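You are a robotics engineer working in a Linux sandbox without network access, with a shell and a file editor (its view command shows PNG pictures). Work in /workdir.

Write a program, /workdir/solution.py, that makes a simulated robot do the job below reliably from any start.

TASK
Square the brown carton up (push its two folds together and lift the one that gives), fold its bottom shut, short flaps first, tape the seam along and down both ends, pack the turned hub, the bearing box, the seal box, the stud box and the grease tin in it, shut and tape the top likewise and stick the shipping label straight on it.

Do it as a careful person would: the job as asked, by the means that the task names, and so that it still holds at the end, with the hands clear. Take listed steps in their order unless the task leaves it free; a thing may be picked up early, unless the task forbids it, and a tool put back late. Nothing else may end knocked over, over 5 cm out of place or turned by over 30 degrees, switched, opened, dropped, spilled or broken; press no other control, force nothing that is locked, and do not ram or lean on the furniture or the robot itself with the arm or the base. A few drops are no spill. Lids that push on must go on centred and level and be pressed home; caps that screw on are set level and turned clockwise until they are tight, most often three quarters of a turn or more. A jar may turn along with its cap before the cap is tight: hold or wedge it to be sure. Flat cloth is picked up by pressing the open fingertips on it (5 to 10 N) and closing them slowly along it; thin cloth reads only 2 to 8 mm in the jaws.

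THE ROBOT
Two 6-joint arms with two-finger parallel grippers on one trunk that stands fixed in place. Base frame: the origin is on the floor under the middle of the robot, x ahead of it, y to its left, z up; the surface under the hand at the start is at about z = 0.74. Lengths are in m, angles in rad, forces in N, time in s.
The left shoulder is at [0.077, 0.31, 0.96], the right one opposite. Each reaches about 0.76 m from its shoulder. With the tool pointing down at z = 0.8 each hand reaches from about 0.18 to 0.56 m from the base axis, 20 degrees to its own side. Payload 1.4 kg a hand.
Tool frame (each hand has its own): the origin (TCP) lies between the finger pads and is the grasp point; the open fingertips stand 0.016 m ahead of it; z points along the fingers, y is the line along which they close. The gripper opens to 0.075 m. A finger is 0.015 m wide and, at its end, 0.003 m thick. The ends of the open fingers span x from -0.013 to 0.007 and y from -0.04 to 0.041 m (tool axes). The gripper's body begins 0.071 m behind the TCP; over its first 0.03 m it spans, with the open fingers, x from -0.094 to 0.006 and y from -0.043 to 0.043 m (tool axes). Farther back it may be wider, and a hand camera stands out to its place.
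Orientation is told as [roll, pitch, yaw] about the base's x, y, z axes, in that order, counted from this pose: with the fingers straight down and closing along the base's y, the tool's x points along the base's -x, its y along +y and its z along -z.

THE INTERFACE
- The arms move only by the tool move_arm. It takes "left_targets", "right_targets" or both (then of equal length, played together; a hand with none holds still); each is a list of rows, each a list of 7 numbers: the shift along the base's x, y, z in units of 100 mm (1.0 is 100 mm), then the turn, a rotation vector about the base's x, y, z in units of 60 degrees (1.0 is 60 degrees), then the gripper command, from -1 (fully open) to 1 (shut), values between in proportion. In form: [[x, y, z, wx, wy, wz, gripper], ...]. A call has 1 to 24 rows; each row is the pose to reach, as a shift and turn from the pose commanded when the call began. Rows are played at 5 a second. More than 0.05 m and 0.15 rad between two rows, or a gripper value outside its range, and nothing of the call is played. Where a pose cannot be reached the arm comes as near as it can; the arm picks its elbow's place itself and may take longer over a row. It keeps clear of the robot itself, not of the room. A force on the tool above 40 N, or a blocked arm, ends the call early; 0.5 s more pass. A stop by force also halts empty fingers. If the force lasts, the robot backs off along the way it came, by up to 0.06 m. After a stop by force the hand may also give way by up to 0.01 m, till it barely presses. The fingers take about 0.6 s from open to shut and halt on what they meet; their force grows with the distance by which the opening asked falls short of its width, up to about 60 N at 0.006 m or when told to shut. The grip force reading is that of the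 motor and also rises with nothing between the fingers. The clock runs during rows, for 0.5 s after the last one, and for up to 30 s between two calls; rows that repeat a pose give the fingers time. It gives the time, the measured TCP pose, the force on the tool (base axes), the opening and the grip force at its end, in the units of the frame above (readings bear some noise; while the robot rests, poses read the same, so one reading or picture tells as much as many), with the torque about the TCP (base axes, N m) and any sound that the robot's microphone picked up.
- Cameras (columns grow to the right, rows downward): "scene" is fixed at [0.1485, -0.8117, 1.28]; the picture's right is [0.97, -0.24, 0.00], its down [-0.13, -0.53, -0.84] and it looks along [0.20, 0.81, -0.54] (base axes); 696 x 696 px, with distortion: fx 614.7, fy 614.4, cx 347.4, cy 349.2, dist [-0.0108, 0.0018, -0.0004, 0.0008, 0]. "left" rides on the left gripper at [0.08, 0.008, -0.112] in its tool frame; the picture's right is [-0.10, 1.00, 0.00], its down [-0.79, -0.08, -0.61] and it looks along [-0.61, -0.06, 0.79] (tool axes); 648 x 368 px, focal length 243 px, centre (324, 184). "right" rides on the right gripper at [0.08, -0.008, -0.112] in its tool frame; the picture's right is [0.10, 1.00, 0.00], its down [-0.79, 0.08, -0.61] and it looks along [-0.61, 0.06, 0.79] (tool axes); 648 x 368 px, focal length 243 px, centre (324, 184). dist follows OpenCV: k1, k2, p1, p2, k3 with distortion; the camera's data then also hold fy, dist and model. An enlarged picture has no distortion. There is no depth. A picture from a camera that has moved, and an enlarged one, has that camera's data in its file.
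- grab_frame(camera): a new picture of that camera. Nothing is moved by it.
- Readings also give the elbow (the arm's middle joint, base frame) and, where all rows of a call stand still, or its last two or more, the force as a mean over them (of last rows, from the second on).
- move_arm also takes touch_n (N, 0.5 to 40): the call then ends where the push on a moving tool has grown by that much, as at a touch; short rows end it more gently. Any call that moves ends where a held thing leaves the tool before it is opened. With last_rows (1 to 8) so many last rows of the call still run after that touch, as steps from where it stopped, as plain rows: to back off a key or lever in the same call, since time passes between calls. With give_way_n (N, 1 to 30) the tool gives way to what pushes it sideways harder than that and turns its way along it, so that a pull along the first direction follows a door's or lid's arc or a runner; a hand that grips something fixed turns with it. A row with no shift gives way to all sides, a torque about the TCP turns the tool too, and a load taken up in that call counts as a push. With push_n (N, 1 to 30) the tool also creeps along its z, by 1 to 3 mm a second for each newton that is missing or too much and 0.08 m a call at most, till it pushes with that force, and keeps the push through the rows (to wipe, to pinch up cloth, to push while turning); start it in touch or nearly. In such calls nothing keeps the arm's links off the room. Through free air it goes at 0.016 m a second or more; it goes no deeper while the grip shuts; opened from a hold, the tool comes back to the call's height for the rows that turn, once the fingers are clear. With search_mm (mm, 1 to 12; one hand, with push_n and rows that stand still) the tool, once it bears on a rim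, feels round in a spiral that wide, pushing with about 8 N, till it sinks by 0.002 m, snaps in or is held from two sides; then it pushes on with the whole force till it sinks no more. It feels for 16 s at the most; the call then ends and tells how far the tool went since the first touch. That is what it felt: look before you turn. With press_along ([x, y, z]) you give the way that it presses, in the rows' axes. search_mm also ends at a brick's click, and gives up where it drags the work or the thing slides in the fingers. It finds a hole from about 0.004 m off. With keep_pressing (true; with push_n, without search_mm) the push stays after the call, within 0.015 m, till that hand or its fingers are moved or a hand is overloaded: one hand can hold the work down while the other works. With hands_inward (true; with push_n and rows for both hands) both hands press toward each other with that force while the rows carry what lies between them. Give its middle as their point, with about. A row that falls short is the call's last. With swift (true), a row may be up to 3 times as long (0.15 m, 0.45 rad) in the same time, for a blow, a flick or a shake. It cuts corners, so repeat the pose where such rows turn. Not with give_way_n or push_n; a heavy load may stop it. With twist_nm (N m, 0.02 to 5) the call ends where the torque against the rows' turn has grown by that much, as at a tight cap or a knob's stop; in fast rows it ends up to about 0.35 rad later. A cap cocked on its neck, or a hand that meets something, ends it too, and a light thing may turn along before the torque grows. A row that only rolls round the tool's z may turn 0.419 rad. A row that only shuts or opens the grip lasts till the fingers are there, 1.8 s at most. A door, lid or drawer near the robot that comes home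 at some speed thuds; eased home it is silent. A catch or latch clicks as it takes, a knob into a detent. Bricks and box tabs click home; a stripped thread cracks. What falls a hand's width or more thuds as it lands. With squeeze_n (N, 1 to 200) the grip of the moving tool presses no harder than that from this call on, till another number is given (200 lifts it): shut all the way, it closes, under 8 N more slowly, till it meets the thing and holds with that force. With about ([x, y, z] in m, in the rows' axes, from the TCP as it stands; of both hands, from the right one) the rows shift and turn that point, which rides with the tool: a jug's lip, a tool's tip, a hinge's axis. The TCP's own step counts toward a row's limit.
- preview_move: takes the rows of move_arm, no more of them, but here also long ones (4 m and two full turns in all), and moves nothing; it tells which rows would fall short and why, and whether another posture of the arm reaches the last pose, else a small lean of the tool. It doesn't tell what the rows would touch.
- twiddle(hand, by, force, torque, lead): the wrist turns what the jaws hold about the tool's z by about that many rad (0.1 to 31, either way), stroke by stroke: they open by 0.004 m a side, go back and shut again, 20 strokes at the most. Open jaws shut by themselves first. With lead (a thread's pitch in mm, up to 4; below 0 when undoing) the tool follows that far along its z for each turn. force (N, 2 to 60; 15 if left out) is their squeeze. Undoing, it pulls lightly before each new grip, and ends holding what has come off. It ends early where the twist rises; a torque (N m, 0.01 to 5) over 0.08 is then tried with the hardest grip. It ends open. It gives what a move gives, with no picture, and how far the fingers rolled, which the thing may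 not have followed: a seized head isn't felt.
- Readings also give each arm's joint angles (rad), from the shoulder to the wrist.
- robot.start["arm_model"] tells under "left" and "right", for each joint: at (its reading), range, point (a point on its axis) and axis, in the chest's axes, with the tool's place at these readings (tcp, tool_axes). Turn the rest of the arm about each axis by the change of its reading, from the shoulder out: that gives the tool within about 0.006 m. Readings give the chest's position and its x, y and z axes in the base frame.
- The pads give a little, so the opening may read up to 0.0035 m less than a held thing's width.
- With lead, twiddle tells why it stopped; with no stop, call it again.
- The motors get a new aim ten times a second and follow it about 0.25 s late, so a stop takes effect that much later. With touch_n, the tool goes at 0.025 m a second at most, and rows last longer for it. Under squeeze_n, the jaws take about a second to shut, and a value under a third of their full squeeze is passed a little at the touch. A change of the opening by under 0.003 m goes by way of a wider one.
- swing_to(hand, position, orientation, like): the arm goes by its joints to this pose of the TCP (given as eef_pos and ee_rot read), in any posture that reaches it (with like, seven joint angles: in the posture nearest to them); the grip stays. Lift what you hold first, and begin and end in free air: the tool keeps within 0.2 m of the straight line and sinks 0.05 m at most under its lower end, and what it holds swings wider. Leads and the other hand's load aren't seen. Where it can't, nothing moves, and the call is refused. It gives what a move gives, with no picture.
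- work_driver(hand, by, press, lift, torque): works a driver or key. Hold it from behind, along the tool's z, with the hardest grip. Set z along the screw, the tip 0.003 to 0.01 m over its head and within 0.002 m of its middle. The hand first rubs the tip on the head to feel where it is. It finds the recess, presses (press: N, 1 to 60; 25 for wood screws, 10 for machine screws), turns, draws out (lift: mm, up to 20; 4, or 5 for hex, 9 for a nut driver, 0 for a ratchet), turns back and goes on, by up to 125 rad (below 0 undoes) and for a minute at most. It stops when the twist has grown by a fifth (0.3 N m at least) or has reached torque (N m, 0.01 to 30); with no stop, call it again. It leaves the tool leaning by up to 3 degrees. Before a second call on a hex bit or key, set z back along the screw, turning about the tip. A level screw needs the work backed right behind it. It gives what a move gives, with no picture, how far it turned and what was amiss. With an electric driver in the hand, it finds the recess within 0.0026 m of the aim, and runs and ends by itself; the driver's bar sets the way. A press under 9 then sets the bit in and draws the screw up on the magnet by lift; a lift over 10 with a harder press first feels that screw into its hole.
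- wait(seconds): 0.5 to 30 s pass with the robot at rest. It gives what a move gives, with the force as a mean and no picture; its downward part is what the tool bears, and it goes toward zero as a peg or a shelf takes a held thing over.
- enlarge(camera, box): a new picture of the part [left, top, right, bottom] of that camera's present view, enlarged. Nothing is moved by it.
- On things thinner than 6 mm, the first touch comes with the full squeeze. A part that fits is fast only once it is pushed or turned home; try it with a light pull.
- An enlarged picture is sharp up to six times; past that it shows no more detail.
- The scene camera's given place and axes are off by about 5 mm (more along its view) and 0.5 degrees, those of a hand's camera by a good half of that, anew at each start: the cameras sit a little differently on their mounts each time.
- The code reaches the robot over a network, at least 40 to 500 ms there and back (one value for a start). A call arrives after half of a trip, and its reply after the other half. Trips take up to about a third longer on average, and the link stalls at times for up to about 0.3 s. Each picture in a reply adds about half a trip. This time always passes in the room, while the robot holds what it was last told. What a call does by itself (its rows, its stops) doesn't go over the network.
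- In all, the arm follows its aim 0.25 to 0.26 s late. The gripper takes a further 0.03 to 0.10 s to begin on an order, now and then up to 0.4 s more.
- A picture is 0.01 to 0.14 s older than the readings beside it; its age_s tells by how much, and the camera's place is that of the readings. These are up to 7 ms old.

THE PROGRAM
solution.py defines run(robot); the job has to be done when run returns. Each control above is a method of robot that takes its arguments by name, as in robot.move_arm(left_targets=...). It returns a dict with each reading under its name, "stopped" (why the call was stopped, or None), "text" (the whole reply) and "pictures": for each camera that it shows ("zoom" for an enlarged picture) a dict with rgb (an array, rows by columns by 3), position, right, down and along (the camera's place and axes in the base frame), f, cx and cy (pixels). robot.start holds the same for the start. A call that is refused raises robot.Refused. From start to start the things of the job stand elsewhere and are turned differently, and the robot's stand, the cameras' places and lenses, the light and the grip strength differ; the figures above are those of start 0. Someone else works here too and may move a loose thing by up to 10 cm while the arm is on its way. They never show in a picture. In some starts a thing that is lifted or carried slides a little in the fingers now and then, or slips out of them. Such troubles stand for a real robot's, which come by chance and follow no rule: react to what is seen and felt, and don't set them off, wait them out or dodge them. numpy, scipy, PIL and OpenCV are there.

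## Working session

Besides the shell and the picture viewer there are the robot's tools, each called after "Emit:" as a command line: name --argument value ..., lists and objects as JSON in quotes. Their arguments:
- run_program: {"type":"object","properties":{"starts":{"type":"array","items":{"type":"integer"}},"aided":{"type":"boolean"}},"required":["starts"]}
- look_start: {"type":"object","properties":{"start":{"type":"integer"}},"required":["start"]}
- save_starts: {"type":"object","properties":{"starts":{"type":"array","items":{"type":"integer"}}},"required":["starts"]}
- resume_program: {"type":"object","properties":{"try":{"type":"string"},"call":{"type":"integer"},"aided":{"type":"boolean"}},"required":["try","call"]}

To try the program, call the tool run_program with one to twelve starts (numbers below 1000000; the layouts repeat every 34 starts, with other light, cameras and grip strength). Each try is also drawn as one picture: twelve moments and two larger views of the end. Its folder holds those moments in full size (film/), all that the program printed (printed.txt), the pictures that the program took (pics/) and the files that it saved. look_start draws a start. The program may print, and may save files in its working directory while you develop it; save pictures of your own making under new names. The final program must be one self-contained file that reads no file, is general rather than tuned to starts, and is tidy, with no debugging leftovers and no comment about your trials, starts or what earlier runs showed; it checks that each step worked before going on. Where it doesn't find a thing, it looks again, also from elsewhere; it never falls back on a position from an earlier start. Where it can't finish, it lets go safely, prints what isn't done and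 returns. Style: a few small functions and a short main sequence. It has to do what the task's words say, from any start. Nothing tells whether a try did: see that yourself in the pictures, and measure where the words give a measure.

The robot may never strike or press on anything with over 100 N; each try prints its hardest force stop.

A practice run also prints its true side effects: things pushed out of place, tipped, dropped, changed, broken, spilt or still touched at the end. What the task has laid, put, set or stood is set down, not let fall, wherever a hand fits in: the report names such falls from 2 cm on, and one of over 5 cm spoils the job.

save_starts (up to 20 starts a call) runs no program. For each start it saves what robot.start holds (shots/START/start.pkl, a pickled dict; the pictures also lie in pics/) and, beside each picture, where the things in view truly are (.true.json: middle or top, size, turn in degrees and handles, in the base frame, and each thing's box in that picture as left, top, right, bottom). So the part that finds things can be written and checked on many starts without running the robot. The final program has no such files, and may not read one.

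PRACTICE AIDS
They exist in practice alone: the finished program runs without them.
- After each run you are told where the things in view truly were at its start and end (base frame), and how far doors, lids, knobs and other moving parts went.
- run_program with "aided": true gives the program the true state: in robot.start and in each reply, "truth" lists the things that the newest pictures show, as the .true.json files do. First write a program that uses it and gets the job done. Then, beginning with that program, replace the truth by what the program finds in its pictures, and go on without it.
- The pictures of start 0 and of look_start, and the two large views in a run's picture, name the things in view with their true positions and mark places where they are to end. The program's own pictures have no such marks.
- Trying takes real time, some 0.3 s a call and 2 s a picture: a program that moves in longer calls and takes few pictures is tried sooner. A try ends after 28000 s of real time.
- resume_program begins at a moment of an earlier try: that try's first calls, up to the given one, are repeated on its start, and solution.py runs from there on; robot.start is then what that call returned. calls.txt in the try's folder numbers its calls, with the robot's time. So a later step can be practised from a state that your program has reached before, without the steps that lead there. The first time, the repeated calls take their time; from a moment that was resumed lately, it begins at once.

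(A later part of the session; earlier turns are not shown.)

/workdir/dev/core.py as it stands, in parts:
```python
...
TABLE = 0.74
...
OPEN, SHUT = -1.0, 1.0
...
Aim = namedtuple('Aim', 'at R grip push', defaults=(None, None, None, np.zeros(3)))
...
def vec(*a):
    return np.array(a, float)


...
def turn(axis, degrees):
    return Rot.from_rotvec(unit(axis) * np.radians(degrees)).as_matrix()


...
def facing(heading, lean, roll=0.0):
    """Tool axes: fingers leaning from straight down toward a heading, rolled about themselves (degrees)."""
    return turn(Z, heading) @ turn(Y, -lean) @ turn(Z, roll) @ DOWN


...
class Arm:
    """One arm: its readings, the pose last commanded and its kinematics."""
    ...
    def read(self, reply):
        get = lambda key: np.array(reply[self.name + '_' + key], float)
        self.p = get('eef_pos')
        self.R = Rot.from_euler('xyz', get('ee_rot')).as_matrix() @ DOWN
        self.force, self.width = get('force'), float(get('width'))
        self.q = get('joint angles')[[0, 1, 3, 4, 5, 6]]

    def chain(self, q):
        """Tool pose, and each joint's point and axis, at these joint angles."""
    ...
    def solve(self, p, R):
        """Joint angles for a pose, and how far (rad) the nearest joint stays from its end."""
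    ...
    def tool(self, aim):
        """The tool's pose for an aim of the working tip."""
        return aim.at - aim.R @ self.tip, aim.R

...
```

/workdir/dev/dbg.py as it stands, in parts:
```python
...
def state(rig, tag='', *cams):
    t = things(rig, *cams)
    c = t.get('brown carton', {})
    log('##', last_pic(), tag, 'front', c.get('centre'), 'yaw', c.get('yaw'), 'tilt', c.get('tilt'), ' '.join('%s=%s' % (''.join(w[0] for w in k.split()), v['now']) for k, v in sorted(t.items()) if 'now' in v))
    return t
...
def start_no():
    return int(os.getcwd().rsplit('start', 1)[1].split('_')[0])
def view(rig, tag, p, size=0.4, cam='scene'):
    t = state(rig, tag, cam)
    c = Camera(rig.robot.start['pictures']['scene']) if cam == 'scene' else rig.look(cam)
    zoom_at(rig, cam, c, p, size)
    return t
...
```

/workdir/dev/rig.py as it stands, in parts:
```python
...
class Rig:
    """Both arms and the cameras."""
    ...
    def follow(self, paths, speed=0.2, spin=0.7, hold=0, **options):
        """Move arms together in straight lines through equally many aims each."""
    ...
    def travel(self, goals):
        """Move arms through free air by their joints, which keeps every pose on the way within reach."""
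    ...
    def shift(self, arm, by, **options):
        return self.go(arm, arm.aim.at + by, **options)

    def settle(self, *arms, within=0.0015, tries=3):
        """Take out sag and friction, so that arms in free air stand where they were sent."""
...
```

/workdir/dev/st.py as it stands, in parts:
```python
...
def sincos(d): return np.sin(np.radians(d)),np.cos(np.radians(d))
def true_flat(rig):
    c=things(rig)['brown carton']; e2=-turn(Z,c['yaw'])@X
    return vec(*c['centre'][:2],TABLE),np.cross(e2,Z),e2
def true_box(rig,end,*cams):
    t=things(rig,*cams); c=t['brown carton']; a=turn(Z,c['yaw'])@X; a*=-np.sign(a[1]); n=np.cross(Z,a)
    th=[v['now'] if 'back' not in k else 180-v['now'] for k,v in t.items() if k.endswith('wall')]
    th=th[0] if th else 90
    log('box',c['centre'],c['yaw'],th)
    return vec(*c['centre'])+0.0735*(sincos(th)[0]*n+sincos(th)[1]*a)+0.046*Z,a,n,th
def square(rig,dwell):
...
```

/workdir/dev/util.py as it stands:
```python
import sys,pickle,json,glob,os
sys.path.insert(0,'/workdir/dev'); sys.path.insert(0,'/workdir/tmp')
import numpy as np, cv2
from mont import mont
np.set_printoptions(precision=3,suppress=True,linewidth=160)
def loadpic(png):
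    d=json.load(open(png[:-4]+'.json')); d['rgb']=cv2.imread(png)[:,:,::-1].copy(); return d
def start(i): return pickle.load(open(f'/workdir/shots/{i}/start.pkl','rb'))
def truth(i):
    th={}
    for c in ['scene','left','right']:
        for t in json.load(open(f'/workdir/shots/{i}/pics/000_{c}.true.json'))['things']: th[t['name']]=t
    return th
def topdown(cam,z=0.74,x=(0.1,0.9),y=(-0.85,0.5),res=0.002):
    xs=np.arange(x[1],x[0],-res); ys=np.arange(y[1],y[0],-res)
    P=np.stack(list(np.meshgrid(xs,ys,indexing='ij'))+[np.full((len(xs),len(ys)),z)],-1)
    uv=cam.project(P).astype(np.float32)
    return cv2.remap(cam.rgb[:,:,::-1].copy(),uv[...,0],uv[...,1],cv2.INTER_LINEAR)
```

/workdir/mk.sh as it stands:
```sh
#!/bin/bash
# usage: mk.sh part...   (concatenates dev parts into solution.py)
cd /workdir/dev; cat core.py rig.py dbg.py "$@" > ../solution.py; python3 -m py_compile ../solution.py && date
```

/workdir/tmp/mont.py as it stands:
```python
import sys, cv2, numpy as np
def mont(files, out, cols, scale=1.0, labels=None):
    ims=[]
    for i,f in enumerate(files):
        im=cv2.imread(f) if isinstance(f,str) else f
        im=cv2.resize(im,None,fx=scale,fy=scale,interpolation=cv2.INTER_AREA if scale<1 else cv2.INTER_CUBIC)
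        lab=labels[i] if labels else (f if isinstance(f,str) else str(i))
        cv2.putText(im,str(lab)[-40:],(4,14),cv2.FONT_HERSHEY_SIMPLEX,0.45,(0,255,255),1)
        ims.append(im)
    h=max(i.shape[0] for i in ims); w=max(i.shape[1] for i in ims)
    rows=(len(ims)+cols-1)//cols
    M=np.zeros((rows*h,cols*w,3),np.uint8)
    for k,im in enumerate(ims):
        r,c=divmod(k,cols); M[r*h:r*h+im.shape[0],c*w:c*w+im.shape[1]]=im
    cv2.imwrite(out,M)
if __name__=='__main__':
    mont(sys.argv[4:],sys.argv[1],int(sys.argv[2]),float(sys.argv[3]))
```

View /workdir/tmp/lay.png

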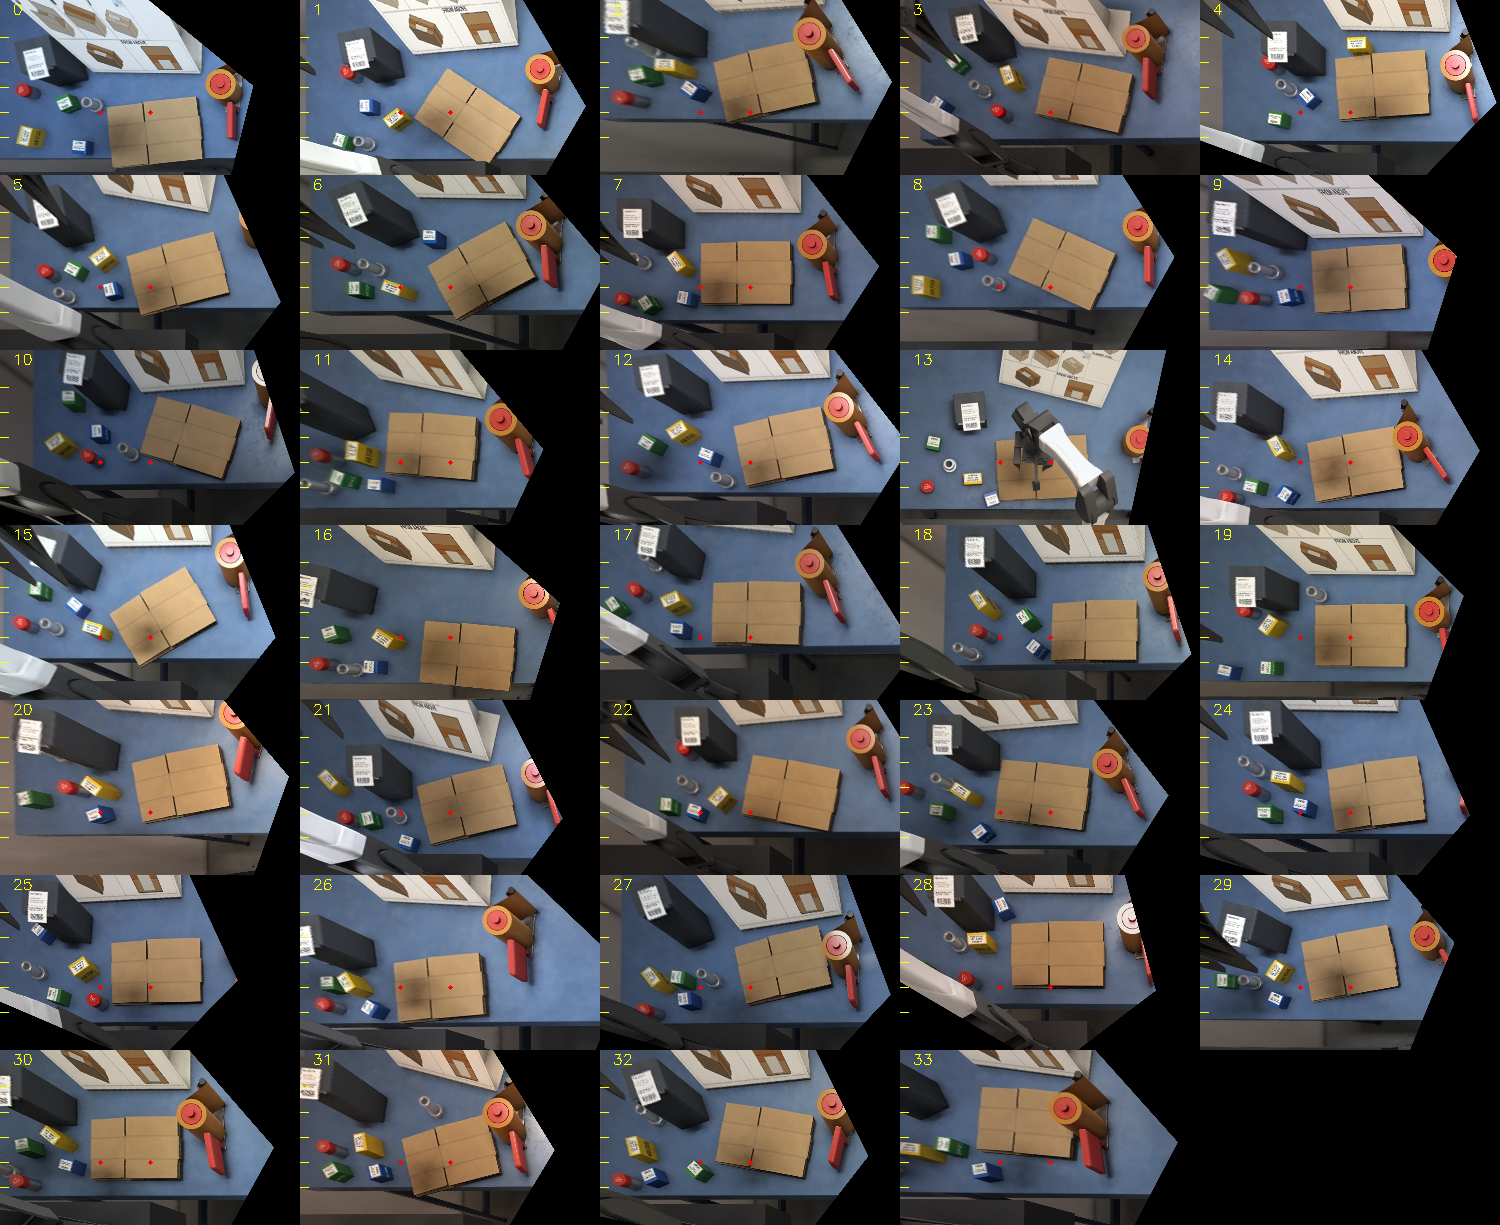

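```bash
cd /workdir && cat > tmp/r4.py <<'EOF'
import sys; sys.path.insert(0,'dev')
from util import *
exec(open('dev/core.py').read())
s=start(7); L=Arm('left',s); R=Arm('right',s)
def grasp(beta):
    Rg=facing(0,beta,180); return Rg,Rg.T@vec(.1985,-.0335,0)
def pose(at,d,al,beta):
    rel,tip=grasp(beta); W=turn(Z,d)@turn(Y,al)@turn(X,90)@rel
    return at-W@tip,W
if __name__=='__main__':
  print(R.points, R.limits)
  for beta in (15,-15):
   for top in (.909,.835):
    print('beta',beta,'top',top)
    for x in (.33,.40,.48):
      for y in (-.25,-.15,-.05):
        row=[]
        for d in (0,-20,-40,-60,-80,-100):
            a=turn(Z,d)@X; c=vec(x,y,top)
            m1=max(R.solve(*pose(c+.14*a-.04*Z,d,al,beta))[1] for al in (88,100))
            def fin(al):
                p,W=pose(c-.13*a-.04*Z,d,al,beta); q,m=R.solve(p,W); pts=R.chain(q)[2]
                return m,pts[3]
            m2=[fin(al) for al in (10,30)]
            row.append('%4d:%5.2f %5.2f %5.2f w(%5.2f,%5.2f)'%(d,m1,m2[0][0],m2[1][0],*m2[1][1][:2]))
        print(x,y,'|'.join(row))
EOF
python3 tmp/r4.py
```

```text
[[ 0.06  -0.3    0.919]
 [ 0.077 -0.289  0.96 ]
 [ 0.148 -0.243  1.21 ]
 [ 0.36  -0.107  1.196]
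 [ 0.394 -0.086  1.122]
 [ 0.36  -0.107  1.087]] [[-2.583  3.019]
 [-1.536  2.059]
 [ 0.035  3.054]
 [-1.536  1.536]
 [ 0.035  3.107]
 [-2.059  2.059]]
beta 15 top 0.909
0.33 -0.25    0:-0.29 -0.11 -0.46 w(-0.08,-0.45)| -20:-0.02 -0.05 -0.31 w(-0.12,-0.25)| -40: 0.29  0.01  0.13 w(-0.02,-0.17)| -60: 0.45  0.06  0.17 w( 0.03,-0.07)| -80: 0.68  0.03  0.13 w( 0.11, 0.03)|-100: 0.58 -0.38  0.09 w( 0.24, 0.13)
0.33 -0.15    0:-0.01 -0.12 -0.27 w(-0.09,-0.30)| -20: 0.31  0.11  0.24 w(-0.01,-0.22)| -40: 0.51  0.15  0.27 w(-0.02,-0.10)| -60: 0.74  0.10  0.20 w( 0.03, 0.03)| -80: 0.59  0.01  0.11 w( 0.12, 0.14)|-100: 0.46 -1.35 -0.78 w( 0.23, 0.19)
0.33 -0.05    0: 0.32 -0.17  0.08 w( 0.02,-0.25)| -20: 0.52  0.19  0.45 w(-0.03,-0.13)| -40: 0.80  0.25  0.36 w(-0.02,-0.00)| -60: 0.74  0.12  0.22 w( 0.03, 0.12)| -80: 0.57 -0.90 -0.45 w( 0.11, 0.21)|-100: 0.53 -2.39 -1.81 w( 0.21, 0.21)
0.4 -0.25    0:-0.79  0.01 -0.48 w( 0.03,-0.47)| -20:-0.06  0.10  0.10 w( 0.02,-0.27)| -40: 0.34  0.02  0.17 w( 0.04,-0.20)| -60: 0.56  0.26  0.39 w( 0.08,-0.08)| -80: 0.81  0.17  0.27 w( 0.17, 0.01)|-100: 0.63  0.05  0.15 w( 0.29, 0.08)
0.4 -0.15    0:-0.42 -0.12 -0.51 w(-0.02,-0.30)| -20: 0.33 -0.17  0.09 w( 0.04,-0.24)| -40: 0.54  0.20  0.48 w( 0.04,-0.10)| -60: 0.83  0.25  0.36 w( 0.09, 0.02)| -80: 0.73  0.12  0.21 w( 0.17, 0.12)|-100: 0.58 -1.02 -0.53 w( 0.28, 0.17)
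0.4 -0.05    0:-0.01 -0.80  0.02 w( 0.05,-0.27)| -20: 0.51  0.05  0.35 w( 0.03,-0.14)| -40: 0.79  0.42  0.54 w( 0.03,-0.01)| -60: 0.94  0.25  0.35 w( 0.09, 0.12)| -80: 0.70 -0.38 -0.25 w( 0.17, 0.21)|-100: 0.67 -2.52 -1.68 w( 0.26, 0.19)
0.48 -0.25    0:-1.44  0.06 -0.44 w( 0.16,-0.46)| -20:-0.55 -3.44 -0.22 w( 0.04,-0.32)| -40: 0.40 -0.16  0.15 w( 0.09,-0.20)| -60: 0.65  0.25  0.62 w( 0.14,-0.08)| -80: 0.97  0.33  0.44 w( 0.24, 0.02)|-100: 0.79  0.16  0.26 w( 0.35, 0.08)
0.48 -0.15    0:-1.05 -1.26  0.10 w( 0.06,-0.30)| -20:-0.03 -0.42  0.06 w( 0.07,-0.24)| -40: 0.57  0.13  0.47 w( 0.10,-0.11)| -60: 0.87  0.44  0.55 w( 0.15, 0.02)| -80: 0.97  0.26  0.35 w( 0.24, 0.11)|-100: 0.74 -0.68 -0.53 w( 0.34, 0.14)
0.48 -0.05    0:-0.76 -2.41  0.03 w( 0.08,-0.26)| -20: 0.36 -0.02  0.33 w( 0.08,-0.14)| -40: 0.77  0.38  0.75 w( 0.10,-0.01)| -60: 1.13  0.40  0.50 w( 0.16, 0.12)| -80: 0.93 -0.51 -0.33 w( 0.24, 0.19)|-100: 0.83 -1.72 -1.49 w( 0.31, 0.16)
beta 15 top 0.835
0.33 -0.25    0:-0.48  0.08 -0.05 w(-0.08,-0.45)| -20: 0.23  0.17  0.13 w(-0.12,-0.25)| -40: 0.29  0.01  0.13 w(-0.02,-0.17)| -60: 0.45  0.06  0.17 w( 0.03,-0.07)| -80: 0.50  0.03  0.13 w( 0.11, 0.03)|-100: 0.29 -0.37  0.09 w( 0.24, 0.13)
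0.33 -0.15    0: 0.23 -0.12 -0.12 w(-0.09,-0.30)| -20: 0.31 -0.20  0.06 w(-0.01,-0.22)| -40: 0.51  0.14  0.27 w(-0.02,-0.10)| -60: 0.58  0.10  0.20 w( 0.03, 0.03)| -80: 0.32  0.01  0.11 w( 0.12, 0.14)|-100: 0.22 -1.37 -0.66 w( 0.24, 0.20)
0.33 -0.05    0: 0.32 -0.85 -0.15 w( 0.02,-0.25)| -20: 0.52 -0.13  0.35 w(-0.03,-0.13)| -40: 0.71  0.25  0.36 w(-0.02,-0.00)| -60: 0.50  0.12  0.22 w( 0.03, 0.12)| -80: 0.29 -0.87 -0.33 w( 0.12, 0.23)|-100: 0.33 -2.42 -1.70 w( 0.21, 0.21)
0.4 -0.25    0:-0.55  0.33 -0.03 w( 0.03,-0.47)| -20: 0.23  0.10  0.00 w( 0.02,-0.27)| -40: 0.34 -0.51 -0.01 w( 0.04,-0.20)| -60: 0.56  0.03  0.39 w( 0.08,-0.08)| -80: 0.66  0.17  0.27 w( 0.17, 0.01)|-100: 0.38  0.05  0.15 w( 0.29, 0.08)
0.4 -0.15    0:-0.17 -0.12 -0.11 w(-0.02,-0.30)| -20: 0.33 -0.81 -0.13 w( 0.04,-0.24)| -40: 0.54 -0.11  0.38 w( 0.04,-0.10)| -60: 0.71  0.25  0.36 w( 0.09, 0.02)| -80: 0.50  0.12  0.21 w( 0.17, 0.12)|-100: 0.29 -0.99 -0.40 w( 0.29, 0.18)
0.4 -0.05    0: 0.30 -1.45 -0.27 w( 0.05,-0.27)| -20: 0.51 -0.31  0.24 w( 0.03,-0.14)| -40: 0.79  0.22  0.54 w( 0.03,-0.01)| -60: 0.76  0.25  0.35 w( 0.09, 0.12)| -80: 0.45 -0.40 -0.15 w( 0.18, 0.22)|-100: 0.40 -2.52 -1.55 w( 0.26, 0.19)
0.48 -0.25    0:-1.19  0.30 -0.15 w( 0.16,-0.46)| -20:-0.30 -2.26 -0.96 w( 0.04,-0.32)| -40: 0.40 -0.70 -0.01 w( 0.09,-0.20)| -60: 0.65 -0.02  0.41 w( 0.14,-0.08)| -80: 0.82  0.33  0.44 w( 0.24, 0.02)|-100: 0.57  0.16  0.26 w( 0.35, 0.08)
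0.48 -0.15    0:-0.79 -2.41 -0.20 w( 0.06,-0.30)| -20: 0.34 -1.12 -0.16 w( 0.07,-0.24)| -40: 0.57 -0.19  0.30 w( 0.10,-0.11)| -60: 0.87  0.32  0.55 w( 0.15, 0.02)| -80: 0.77  0.26  0.35 w( 0.24, 0.11)|-100: 0.50 -0.70 -0.43 w( 0.35, 0.15)
0.48 -0.05    0:-0.51 -1.69 -0.22 w( 0.08,-0.26)| -20: 0.49 -0.41  0.18 w( 0.08,-0.14)| -40: 0.77  0.16  0.51 w( 0.10,-0.01)| -60: 0.99  0.40  0.50 w( 0.16, 0.12)| -80: 0.71 -0.55 -0.25 w( 0.24, 0.20)|-100: 0.59 -1.70 -1.38 w( 0.31, 0.17)
beta -15 top 0.909
0.33 -0.25    0:-0.17 -3.20 -2.84 w( 0.04,-0.49)| -20:-0.91 -3.20 -2.86 w(-0.06,-0.33)| -40:-0.56 -0.93 -0.21 w( 0.04,-0.26)| -60:-0.31 -0.32 -0.17 w( 0.05,-0.16)| -80: 0.02 -0.03 -0.05 w( 0.10,-0.07)|-100: 0.01  0.20  0.07 w( 0.18,-0.01)
0.33 -0.15    0:-0.71 -3.43 -2.93 w( 0.01,-0.38)| -20:-0.38 -1.16 -0.24 w( 0.04,-0.28)| -40:-0.16 -0.32 -0.12 w( 0.02,-0.17)| -60: 0.08 -0.00  0.01 w( 0.04,-0.06)| -80: 0.07  0.25  0.15 w( 0.10, 0.03)|-100: 0.02  0.36  0.26 w( 0.19, 0.09)
0.33 -0.05    0:-0.15 -2.37 -0.22 w( 0.06,-0.29)| -20: 0.01 -0.40 -0.07 w( 0.03,-0.18)| -40: 0.10 -0.01  0.05 w( 0.02,-0.07)| -60: 0.23  0.29  0.23 w( 0.04, 0.04)| -80: 0.06  0.48  0.41 w( 0.10, 0.13)|-100: 0.00 -0.19  0.31 w( 0.19, 0.19)
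0.4 -0.25    0:-0.45 -3.23 -2.82 w( 0.15,-0.49)| -20:-0.49 -3.71 -2.93 w( 0.12,-0.37)| -40:-0.20 -1.29 -0.23 w( 0.06,-0.27)| -60:-0.04 -0.30 -0.08 w( 0.09,-0.16)| -80: 0.12  0.04  0.06 w( 0.15,-0.07)|-100: 0.14  0.32  0.23 w( 0.24,-0.00)
0.4 -0.15    0:-0.23 -3.64 -2.89 w( 0.18,-0.35)| -20:-0.12 -2.10 -0.23 w( 0.06,-0.29)| -40: 0.03 -0.36 -0.07 w( 0.07,-0.17)| -60: 0.11  0.02  0.07 w( 0.10,-0.06)| -80: 0.23  0.31  0.25 w( 0.16, 0.03)|-100: 0.07  0.48  0.43 w( 0.25, 0.10)
0.4 -0.05    0: 0.10 -2.68 -0.25 w( 0.07,-0.28)| -20: 0.17 -0.47 -0.05 w( 0.07,-0.19)| -40: 0.18 -0.03  0.07 w( 0.07,-0.07)| -60: 0.22  0.30  0.27 w( 0.10, 0.04)| -80: 0.24  0.60  0.50 w( 0.16, 0.13)|-100: 0.15 -0.36  0.13 w( 0.25, 0.19)
0.48 -0.25    0:-1.10 -3.12 -2.72 w( 0.25,-0.47)| -20:-0.17 -2.77 -2.38 w( 0.17,-0.32)| -40: 0.15 -0.98 -0.14 w( 0.10,-0.25)| -60: 0.18 -0.21 -0.00 w( 0.15,-0.15)| -80: 0.19  0.15  0.18 w( 0.22,-0.06)|-100: 0.27  0.47  0.39 w( 0.31, 0.00)
0.48 -0.15    0:-0.68 -3.27 -2.71 w( 0.26,-0.33)| -20: 0.26 -1.52 -0.17 w( 0.10,-0.26)| -40: 0.26 -0.32 -0.03 w( 0.12,-0.17)| -60: 0.22  0.07  0.14 w( 0.16,-0.06)| -80: 0.24  0.41  0.36 w( 0.23, 0.04)|-100: 0.29  0.51  0.61 w( 0.32, 0.10)
0.48 -0.05    0:-0.36 -1.31 -0.65 w( 0.14,-0.26)| -20: 0.45 -0.43 -0.05 w( 0.12,-0.18)| -40: 0.35 -0.00  0.11 w( 0.13,-0.07)| -60: 0.28  0.35  0.34 w( 0.17, 0.04)| -80: 0.27  0.61  0.63 w( 0.23, 0.13)|-100: 0.18 -0.63 -0.37 w( 0.31, 0.17)
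beta -15 top 0.835
0.33 -0.25    0:-0.17 -3.49 -3.24 w( 0.04,-0.49)| -20:-1.07 -3.49 -3.45 w(-0.06,-0.33)| -40:-0.79 -1.31 -1.74 w( 0.04,-0.26)| -60:-0.63 -0.66 -0.74 w( 0.05,-0.16)| -80:-0.64 -0.26 -0.37 w( 0.10,-0.07)|-100:-0.70  0.03 -0.16 w( 0.18,-0.01)
0.33 -0.15    0:-0.86 -3.76 -3.75 w( 0.01,-0.38)| -20:-0.59 -1.45 -1.97 w( 0.04,-0.28)| -40:-0.46 -0.67 -0.70 w( 0.02,-0.17)| -60:-0.48 -0.23 -0.31 w( 0.04,-0.06)| -80:-0.48  0.08 -0.07 w( 0.10, 0.03)|-100:-0.36  0.36  0.09 w( 0.19, 0.09)
0.33 -0.05    0:-0.33 -1.83 -2.42 w( 0.06,-0.29)| -20:-0.23 -0.78 -0.75 w( 0.03,-0.18)| -40:-0.27 -0.25 -0.28 w( 0.02,-0.07)| -60:-0.33  0.12  0.01 w( 0.04, 0.04)| -80:-0.40  0.47  0.24 w( 0.10, 0.13)|-100:-1.15 -0.27  0.31 w( 0.19, 0.19)
0.4 -0.25    0:-0.43 -3.53 -3.20 w( 0.15,-0.49)| -20:-0.63 -4.07 -3.80 w( 0.12,-0.37)| -40:-0.40 -1.52 -1.97 w( 0.06,-0.27)| -60:-0.32 -0.64 -0.64 w( 0.09,-0.16)| -80:-0.36 -0.18 -0.24 w( 0.15,-0.07)|-100:-0.39  0.16  0.01 w( 0.24,-0.00)
0.4 -0.15    0:-0.25 -4.07 -3.49 w( 0.18,-0.35)| -20:-0.30 -1.76 -2.28 w( 0.06,-0.29)| -40:-0.21 -0.74 -0.70 w( 0.07,-0.17)| -60:-0.26 -0.22 -0.25 w( 0.10,-0.06)| -80:-0.32  0.15  0.03 w( 0.16, 0.03)|-100:-0.41  0.48  0.27 w( 0.25, 0.10)
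0.4 -0.05    0:-0.05 -1.94 -2.11 w( 0.07,-0.28)| -20:-0.03 -0.89 -0.78 w( 0.07,-0.19)| -40:-0.09 -0.28 -0.27 w( 0.07,-0.07)| -60:-0.19  0.13  0.05 w( 0.10, 0.04)| -80:-0.29  0.53  0.34 w( 0.16, 0.13)|-100:-0.54 -0.44  0.01 w( 0.25, 0.19)
0.48 -0.25    0:-1.09 -3.38 -3.02 w( 0.25,-0.47)| -20:-0.18 -2.49 -2.76 w( 0.17,-0.32)| -40:-0.03 -1.36 -1.30 w( 0.10,-0.25)| -60:-0.04 -0.52 -0.46 w( 0.15,-0.15)| -80:-0.14 -0.05 -0.09 w( 0.22,-0.06)|-100:-0.24  0.34  0.20 w( 0.31, 0.00)
0.48 -0.15    0:-0.69 -3.59 -3.07 w( 0.26,-0.33)| -20: 0.10 -1.60 -1.50 w( 0.10,-0.26)| -40: 0.06 -0.68 -0.58 w( 0.12,-0.17)| -60:-0.04 -0.15 -0.15 w( 0.16,-0.06)| -80:-0.16  0.26  0.16 w( 0.23, 0.04)|-100:-0.27  0.38  0.48 w( 0.32, 0.10)
0.48 -0.05    0:-0.36 -1.54 -1.41 w( 0.14,-0.26)| -20: 0.28 -0.83 -0.66 w( 0.12,-0.18)| -40: 0.14 -0.25 -0.21 w( 0.13,-0.07)| -60:-0.01  0.19  0.13 w( 0.17, 0.04)| -80:-0.13  0.54  0.47 w( 0.23, 0.13)|-100:-0.29 -0.71 -0.39 w( 0.31, 0.17)
```

```bash
cd /workdir
grep -hE "[tb]f=-[1-9][0-9]" runs/*/trace.txt | cut -c1-200 | head; grep -h -o "flap turns from[^;]*" runs/019*/printed.txt | head -0; ls runs/019_start7/pics | tail -20
```

```text
## 047 flap 90 front [0.358, 0.01, 0.868] yaw -103.0 tilt 69 bbf=-11.0 btf=-1.0 bw=125.4 fbf=0.4 lbf=1.3 lw=54.6 rbf=5.9 rtf=0.1 rw=54.6
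## 049 free front [0.358, 0.01, 0.868] yaw -103.0 tilt 69 bbf=-11.0 btf=-1.0 bw=125.3 fbf=0.4 lbf=1.3 lw=54.7 rbf=5.9 rtf=0.1 rw=54.7
## 051 flap 120 front [0.36, 0.011, 0.867] yaw -103.0 tilt 69 bbf=-11.4 btf=-1.0 bw=125.6 fbf=0.4 lbf=1.3 lw=54.4 rbf=6.0 rtf=0.1 rw=54.4
## 053 free front [0.36, 0.011, 0.867] yaw -103.0 tilt 69 bbf=-11.4 btf=-1.0 bw=125.6 fbf=0.4 lbf=1.3 lw=54.4 rbf=6.0 rtf=0.1 rw=54.4
## 056 free 20s front [0.359, 0.012, 0.867] yaw -103.0 tilt 69 bbf=-11.1 btf=-1.0 bw=125.4 fbf=0.4 lbf=1.3 lw=54.6 rbf=5.9 rtf=0.1 rw=54.6
## 106 long 100 front [0.407, -0.151, 0.858] yaw -114.0 tilt 90 bbf=1.6 bw=87.9 fbf=2.2 ftf=-17.1 lbf=36.7 lw=92.1 rbf=10.1 rw=92.1
## 066 short 150 front [0.385, -0.147, 0.861] yaw -59.0 tilt 90 bbf=-6.7 bw=159.3 fbf=-10.9 lbf=10.1 ltf=0.5 lw=20.7 rbf=8.0 rw=20.7
072_zoom.json
072_zoom.png
073_scene.json
073_scene.png
076_scene.json
076_scene.png
077_zoom.json
077_zoom.png
079_scene.json
079_scene.png
080_zoom.json
080_zoom.png
082_scene.json
082_scene.png
083_zoom.json
083_zoom.png
087_scene.json
087_scene.png
088_zoom.json
088_zoom.png
```

```bash
cd /workdir && cat > tmp/r5.py <<'EOF'
import sys; sys.path.insert(0,'dev')
from util import *
exec(open('dev/core.py').read())
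s=start(7); L=Arm('left',s); R=Arm('right',s)
def heading(v): return np.degrees(np.arctan2(v[1],v[0]))
for tau in (55,65):
 print('tau',tau)
 for (x,y,z,h,ed) in [(.31,-.15,.815,.105,-90),(.42,-.15,.815,.105,-90),(.5,-.28,.815,.105,-90),(.5,-.28,.815,.105,-108),(.43,-.27,.815,.105,-62),(.42,-.2,.815,.105,-124),(.35,-.1,.87,.105,-90),(.48,-.1,.87,.105,-90),(.35,-.1,.87,.075,-105),(.48,-.1,.87,.075,-105),(.42,-.1,.87,.075,-120),(.42,-.1,.87,.075,-135)]:
    e=turn(Z,ed)@X; row=[]
    for th in (100,85,70,45,20,0,-15):
        m=[]
        for arm,sg in ((L,1),(R,-1)):
            Rm=turn(e,th)@facing(heading(sg*e),tau,0); m.append(arm.solve(*arm.tool(Aim(vec(x,y,z)-sg*h*e,Rm)))[1])
        row.append('%d:%5.2f/%5.2f'%(th,*m))
    print((x,y,z,ed),' '.join(row))
EOF
python3 tmp/r5.py
```

```text
tau 55
(0.31, -0.15, 0.815, -90) 100:-0.80/-2.56 85:-0.58/-0.83 70:-0.27/-0.85 45: 0.36/-0.46 20: 0.56/-0.19 0: 0.76/-0.02 -15: 0.70/ 0.09
(0.42, -0.15, 0.815, -90) 100:-0.51/-1.12 85:-0.29/-0.48 70: 0.02/ 0.12 45: 0.60/-0.01 20: 0.95/ 0.04 0: 0.76/ 0.12 -15: 0.63/ 0.18
(0.5, -0.28, 0.815, -90) 100: 0.08/-1.53 85: 0.27/-1.02 70: 0.52/-0.87 45: 1.00/-0.62 20: 0.88/-0.38 0: 0.41/-0.29 -15:-0.29/-0.42
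(0.5, -0.28, 0.815, -108) 100: 0.20/-0.83 85: 0.41/-0.29 70: 0.64/ 0.25 45: 0.81/ 0.12 20:-0.02/ 0.13 0:-0.68/ 0.18 -15:-1.15/ 0.04
(0.43, -0.27, 0.815, -62) 100: 0.00/-2.08 85: 0.27/-0.72 70: 0.56/-0.45 45: 0.93/-0.79 20: 1.15/-0.91 0: 1.23/-0.37 -15: 1.21/-0.60
(0.42, -0.2, 0.815, -124) 100:-0.10/-1.53 85: 0.24/-1.45 70: 0.47/-1.21 45: 0.45/-0.06 20: 0.44/ 0.24 0:-0.55/ 0.54 -15:-1.03/ 0.55
(0.35, -0.1, 0.87, -90) 100:-0.81/-1.44 85:-0.51/-0.96 70:-0.07/-0.04 45: 0.36/ 0.26 20: 0.63/ 0.28 0: 0.75/ 0.31 -15: 0.62/ 0.34
(0.48, -0.1, 0.87, -90) 100:-0.36/-0.66 85:-0.07/-0.18 70: 0.29/ 0.42 45: 0.83/ 0.36 20: 0.81/ 0.35 0: 0.67/ 0.37 -15: 0.58/ 0.02
(0.35, -0.1, 0.87, -105) 100:-0.62/-1.64 85:-0.30/-1.56 70: 0.13/-1.11 45: 0.58/-0.04 20: 0.74/ 0.29 0: 0.63/ 0.57 -15: 0.56/ 0.56
(0.48, -0.1, 0.87, -105) 100:-0.20/-0.77 85: 0.11/-0.44 70: 0.50/ 0.02 45: 0.68/ 0.45 20: 0.65/ 0.74 0: 0.42/ 0.63 -15:-0.41/ 0.56
(0.42, -0.1, 0.87, -120) 100:-0.29/-1.18 85: 0.14/-0.90 70: 0.43/-0.38 45: 0.38/ 0.10 20: 0.37/ 0.34 0:-0.06/ 0.56 -15:-0.55/ 0.65
(0.42, -0.1, 0.87, -135) 100:-0.34/-1.03 85: 0.17/-0.66 70:-0.04/-0.14 45:-0.18/ 0.13 20:-0.20/ 0.26 0:-0.72/ 0.38 -15:-1.12/ 0.47
tau 65
(0.31, -0.15, 0.815, -90) 100:-0.81/-3.24 85:-0.64/ 0.19 70:-0.40/-0.41 45: 0.10/-1.01 20: 0.48/-0.54 0: 0.64/-0.28 -15: 0.60/-0.12
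(0.42, -0.15, 0.815, -90) 100:-0.48/-1.59 85:-0.29/-0.20 70:-0.05/-0.59 45: 0.43/-0.46 20: 0.77/-0.26 0: 0.62/-0.10 -15: 0.51/ 0.01
(0.5, -0.28, 0.815, -90) 100: 0.10/-2.22 85: 0.26/-0.46 70: 0.45/-0.45 45: 0.83/-1.07 20: 0.88/-0.66 0: 0.69/-0.26 -15: 0.35/-0.52
(0.5, -0.28, 0.815, -108) 100: 0.27/-0.96 85: 0.46/ 0.02 70: 0.65/-0.14 45: 0.65/-0.24 20: 0.17/-0.13 0:-0.54/-0.02 -15:-0.93/-0.09
(0.43, -0.27, 0.815, -62) 100:-0.04/-0.35 85: 0.14/-0.24 70: 0.34/-0.18 45: 0.62/-0.20 20: 0.81/-0.36 0: 0.87/-0.57 -15: 0.88/-0.76
(0.42, -0.2, 0.815, -124) 100:-0.03/-1.46 85: 0.32/-1.33 70: 0.33/-1.06 45: 0.34/-0.00 20: 0.24/ 0.24 0:-0.60/ 0.42 -15:-1.02/ 0.39
(0.35, -0.1, 0.87, -90) 100:-0.77/-1.46 85:-0.52/-0.52 70:-0.17/-0.02 45: 0.33/-0.11 20: 0.55/-0.01 0: 0.60/ 0.09 -15: 0.48/ 0.16
(0.48, -0.1, 0.87, -90) 100:-0.30/-0.62 85:-0.05/-0.04 70: 0.25/ 0.25 45: 0.75/ 0.16 20: 0.62/ 0.16 0: 0.51/ 0.20 -15: 0.43/-0.05
(0.35, -0.1, 0.87, -105) 100:-0.54/-1.56 85:-0.25/-1.44 70: 0.11/-1.00 45: 0.60/-0.05 20: 0.54/ 0.24 0: 0.45/ 0.44 -15: 0.40/ 0.39
(0.48, -0.1, 0.87, -105) 100:-0.13/-0.69 85: 0.17/-0.39 70: 0.52/ 0.00 45: 0.50/ 0.47 20: 0.45/ 0.53 0: 0.41/ 0.45 -15:-0.29/ 0.39
(0.42, -0.1, 0.87, -120) 100:-0.24/-1.20 85: 0.25/-0.99 70: 0.28/-0.60 45: 0.23/ 0.04 20: 0.21/ 0.24 0:-0.19/ 0.42 -15:-0.54/ 0.52
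(0.42, -0.1, 0.87, -135) 100:-1.04/-1.13 85:-0.89/-0.89 70:-0.85/-0.52 45:-0.62/ 0.01 20:-0.45/ 0.11 0:-0.86/ 0.21 -15:-1.18/ 0.29
```

```bash
cd /workdir && sed -i 's/for tau in (55,65)/for tau in (38,)/; s/Rm=turn(e,th)@facing(heading(sg\*e),tau,0)/Rm=turn(e,th)@facing(heading(sg*e),tau,sg*90)/; s/(100,85,70,45,20,0,-15)/(80,65,50,30,10,0,-10)/' tmp/r5.py && python3 tmp/r5.py
```

```text
tau 38
(0.31, -0.15, 0.815, -90) 80:-0.21/-0.80 65: 0.28/-0.02 50: 0.49/ 0.17 30: 0.68/ 0.47 10: 0.92/ 0.77 0: 1.03/ 0.77 -10: 0.92/ 0.60
(0.42, -0.15, 0.815, -90) 80: 0.02/-0.20 65: 0.45/ 0.36 50: 0.82/ 0.55 30: 1.07/ 0.78 10: 1.07/ 0.82 0: 0.97/ 0.58 -10: 0.79/ 0.35
(0.5, -0.28, 0.815, -90) 80: 0.52/ 0.32 65: 0.89/ 0.43 50: 1.05/ 0.56 30: 0.66/ 0.72 10:-0.25/ 0.19 0:-0.48/-0.24 -10:-0.72/-0.49
(0.5, -0.28, 0.815, -108) 80: 0.63/-0.02 65: 0.98/ 0.57 50: 0.69/ 0.74 30:-0.28/ 0.80 10:-0.88/ 0.72 0:-1.21/ 0.45 -10:-1.56/ 0.15
(0.43, -0.27, 0.815, -62) 80: 0.49/-0.26 65: 0.64/ 0.31 50: 0.85/ 0.32 30: 0.87/ 0.11 10: 0.73/-0.23 0: 0.66/-0.41 -10: 0.60/-0.60
(0.42, -0.2, 0.815, -124) 80: 0.46/-1.24 65: 0.86/-0.33 50: 0.87/ 0.04 30: 0.47/ 0.31 10:-0.58/ 0.62 0:-0.91/ 0.78 -10:-1.25/ 0.85
(0.35, -0.1, 0.87, -90) 80:-0.00/-0.26 65: 0.34/ 0.07 50: 0.50/ 0.30 30: 0.75/ 0.62 10: 1.04/ 0.85 0: 0.97/ 0.66 -10: 0.85/ 0.46
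(0.48, -0.1, 0.87, -90) 80: 0.27/ 0.19 65: 0.72/ 0.58 50: 0.96/ 0.80 30: 1.14/ 0.85 10: 0.91/ 0.64 0: 0.63/ 0.36 -10: 0.23/ 0.05
(0.35, -0.1, 0.87, -105) 80: 0.11/-0.81 65: 0.52/-0.09 50: 0.71/ 0.11 30: 1.03/ 0.39 10: 0.96/ 0.67 0: 0.73/ 0.81 -10: 0.47/ 0.81
(0.48, -0.1, 0.87, -105) 80: 0.41/ 0.02 65: 0.87/ 0.39 50: 1.04/ 0.58 30: 0.98/ 0.89 10: 0.16/ 0.96 0:-0.39/ 0.80 -10:-0.68/ 0.56
(0.42, -0.1, 0.87, -120) 80: 0.43/-0.19 65: 0.83/ 0.10 50: 0.84/ 0.25 30: 0.85/ 0.47 10:-0.16/ 0.71 0:-0.45/ 0.83 -10:-0.73/ 0.89
(0.42, -0.1, 0.87, -135) 80: 0.51/ 0.07 65: 0.56/ 0.19 50: 0.64/ 0.27 30: 0.28/ 0.40 10:-0.65/ 0.54 0:-0.95/ 0.61 -10:-1.24/ 0.68
```

```bash
cd /workdir && cat > dev/e.py <<'EOF'
def roll_over(rig,pivot,e,half,w,h,move,pitch,twist,force=6):
    L,R=rig.left,rig.right; f=np.cross(Z,e)
    def aim(sg,ang,gap=0,F=force,up=0):
        s=np.clip(ang/60,0,1)
        Rm=turn(e,pitch[0]+(pitch[1]-pitch[0])*s)@facing(heading(sg*e),38,sg*(90-twist))
        return Aim(pivot+turn(-e,ang)@(h*Z-w*f)+move*np.clip(ang/90,0,1)-sg*(half+gap)*e+up*Z,Rm,SHUT,sg*F*e)
    both=lambda steps,**k: rig.follow({L:[aim(1,*s) for s in steps],R:[aim(-1,*s) for s in steps]},**k)
    rig.travel({L:aim(1,0,.04,0,.1),R:aim(-1,0,.04,0,.1)})
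    both([(0,.015,0)]); rig.settle(L,R); both([(0,0,0),(0,)],speed=.04,hold=1); view(rig,'clamp',pivot-.1*f+.1*Z,.45)
    for a in (20,40,60,75,90):
        both([(a-10,),(a,)],speed=.08); state(rig,str(a))
    view(rig,'90',pivot+move+.1*Z,.45)
    both([(90,0,0),(90,.03,0)],speed=.05); both([(90,.04,0,.1)]); view(rig,'free',pivot+move+.1*Z,.45)
def run(robot):
    rig=Rig(robot); L,R=rig.left,rig.right; k=start_no()//34
    square(rig,5)
    o,e1,e2=true_flat(rig); rig.shift(L,.06*Z+.05*e2)
    pivot=o+.121*e1; move=vec(.42,-.15,TABLE)-(pivot+.075*e1)
    roll_over(rig,pivot,-e2,.105,.155,(.075,.04,.075)[k],move,((55,0),(20,20),(55,0))[k],(0,25,25)[k])
    c,a,n,th=true_box(rig,'bottom'); d=heading(a); rim=c-.004*Z
    def arc(out,deg,Rm,f=1,r=.06):
        s,co=sincos(deg); F=f*min(.15+.003*max(deg,0),.3)/r*(deg>=0)
        return Aim(rim+.101*out+r*(co*Z+s*out),Rm,None,F*(co*out-s*Z))
    pl=lambda x,f=1: arc(-a,x,facing(d+20,30),f); pr=lambda x,f=1: arc(a,x,facing(d+160,30),f)
    rig.travel({L:Aim(pl(-25).at+.06*Z,pl(0).R),R:Aim(pr(-25).at+.06*Z,pr(0).R)}); rig.follow({L:[pl(-25)],R:[pr(-25)]}); rig.settle(L,R)
    for x in (0,25,50,75,100):
        rig.follow({L:[pl(x)],R:[pr(x)]},speed=.05,spin=.3); state(rig,str(x))
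    view(rig,'',c,.4)
    rig.follow({L:[pl(x,0) for x in (80,50,20,-10)],R:[pr(x,0) for x in (80,50,20,-10)]},speed=.08); view(rig,'free',c,.4)
EOF
./mk.sh st.py e.py
```

```text
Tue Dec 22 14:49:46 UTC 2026
```

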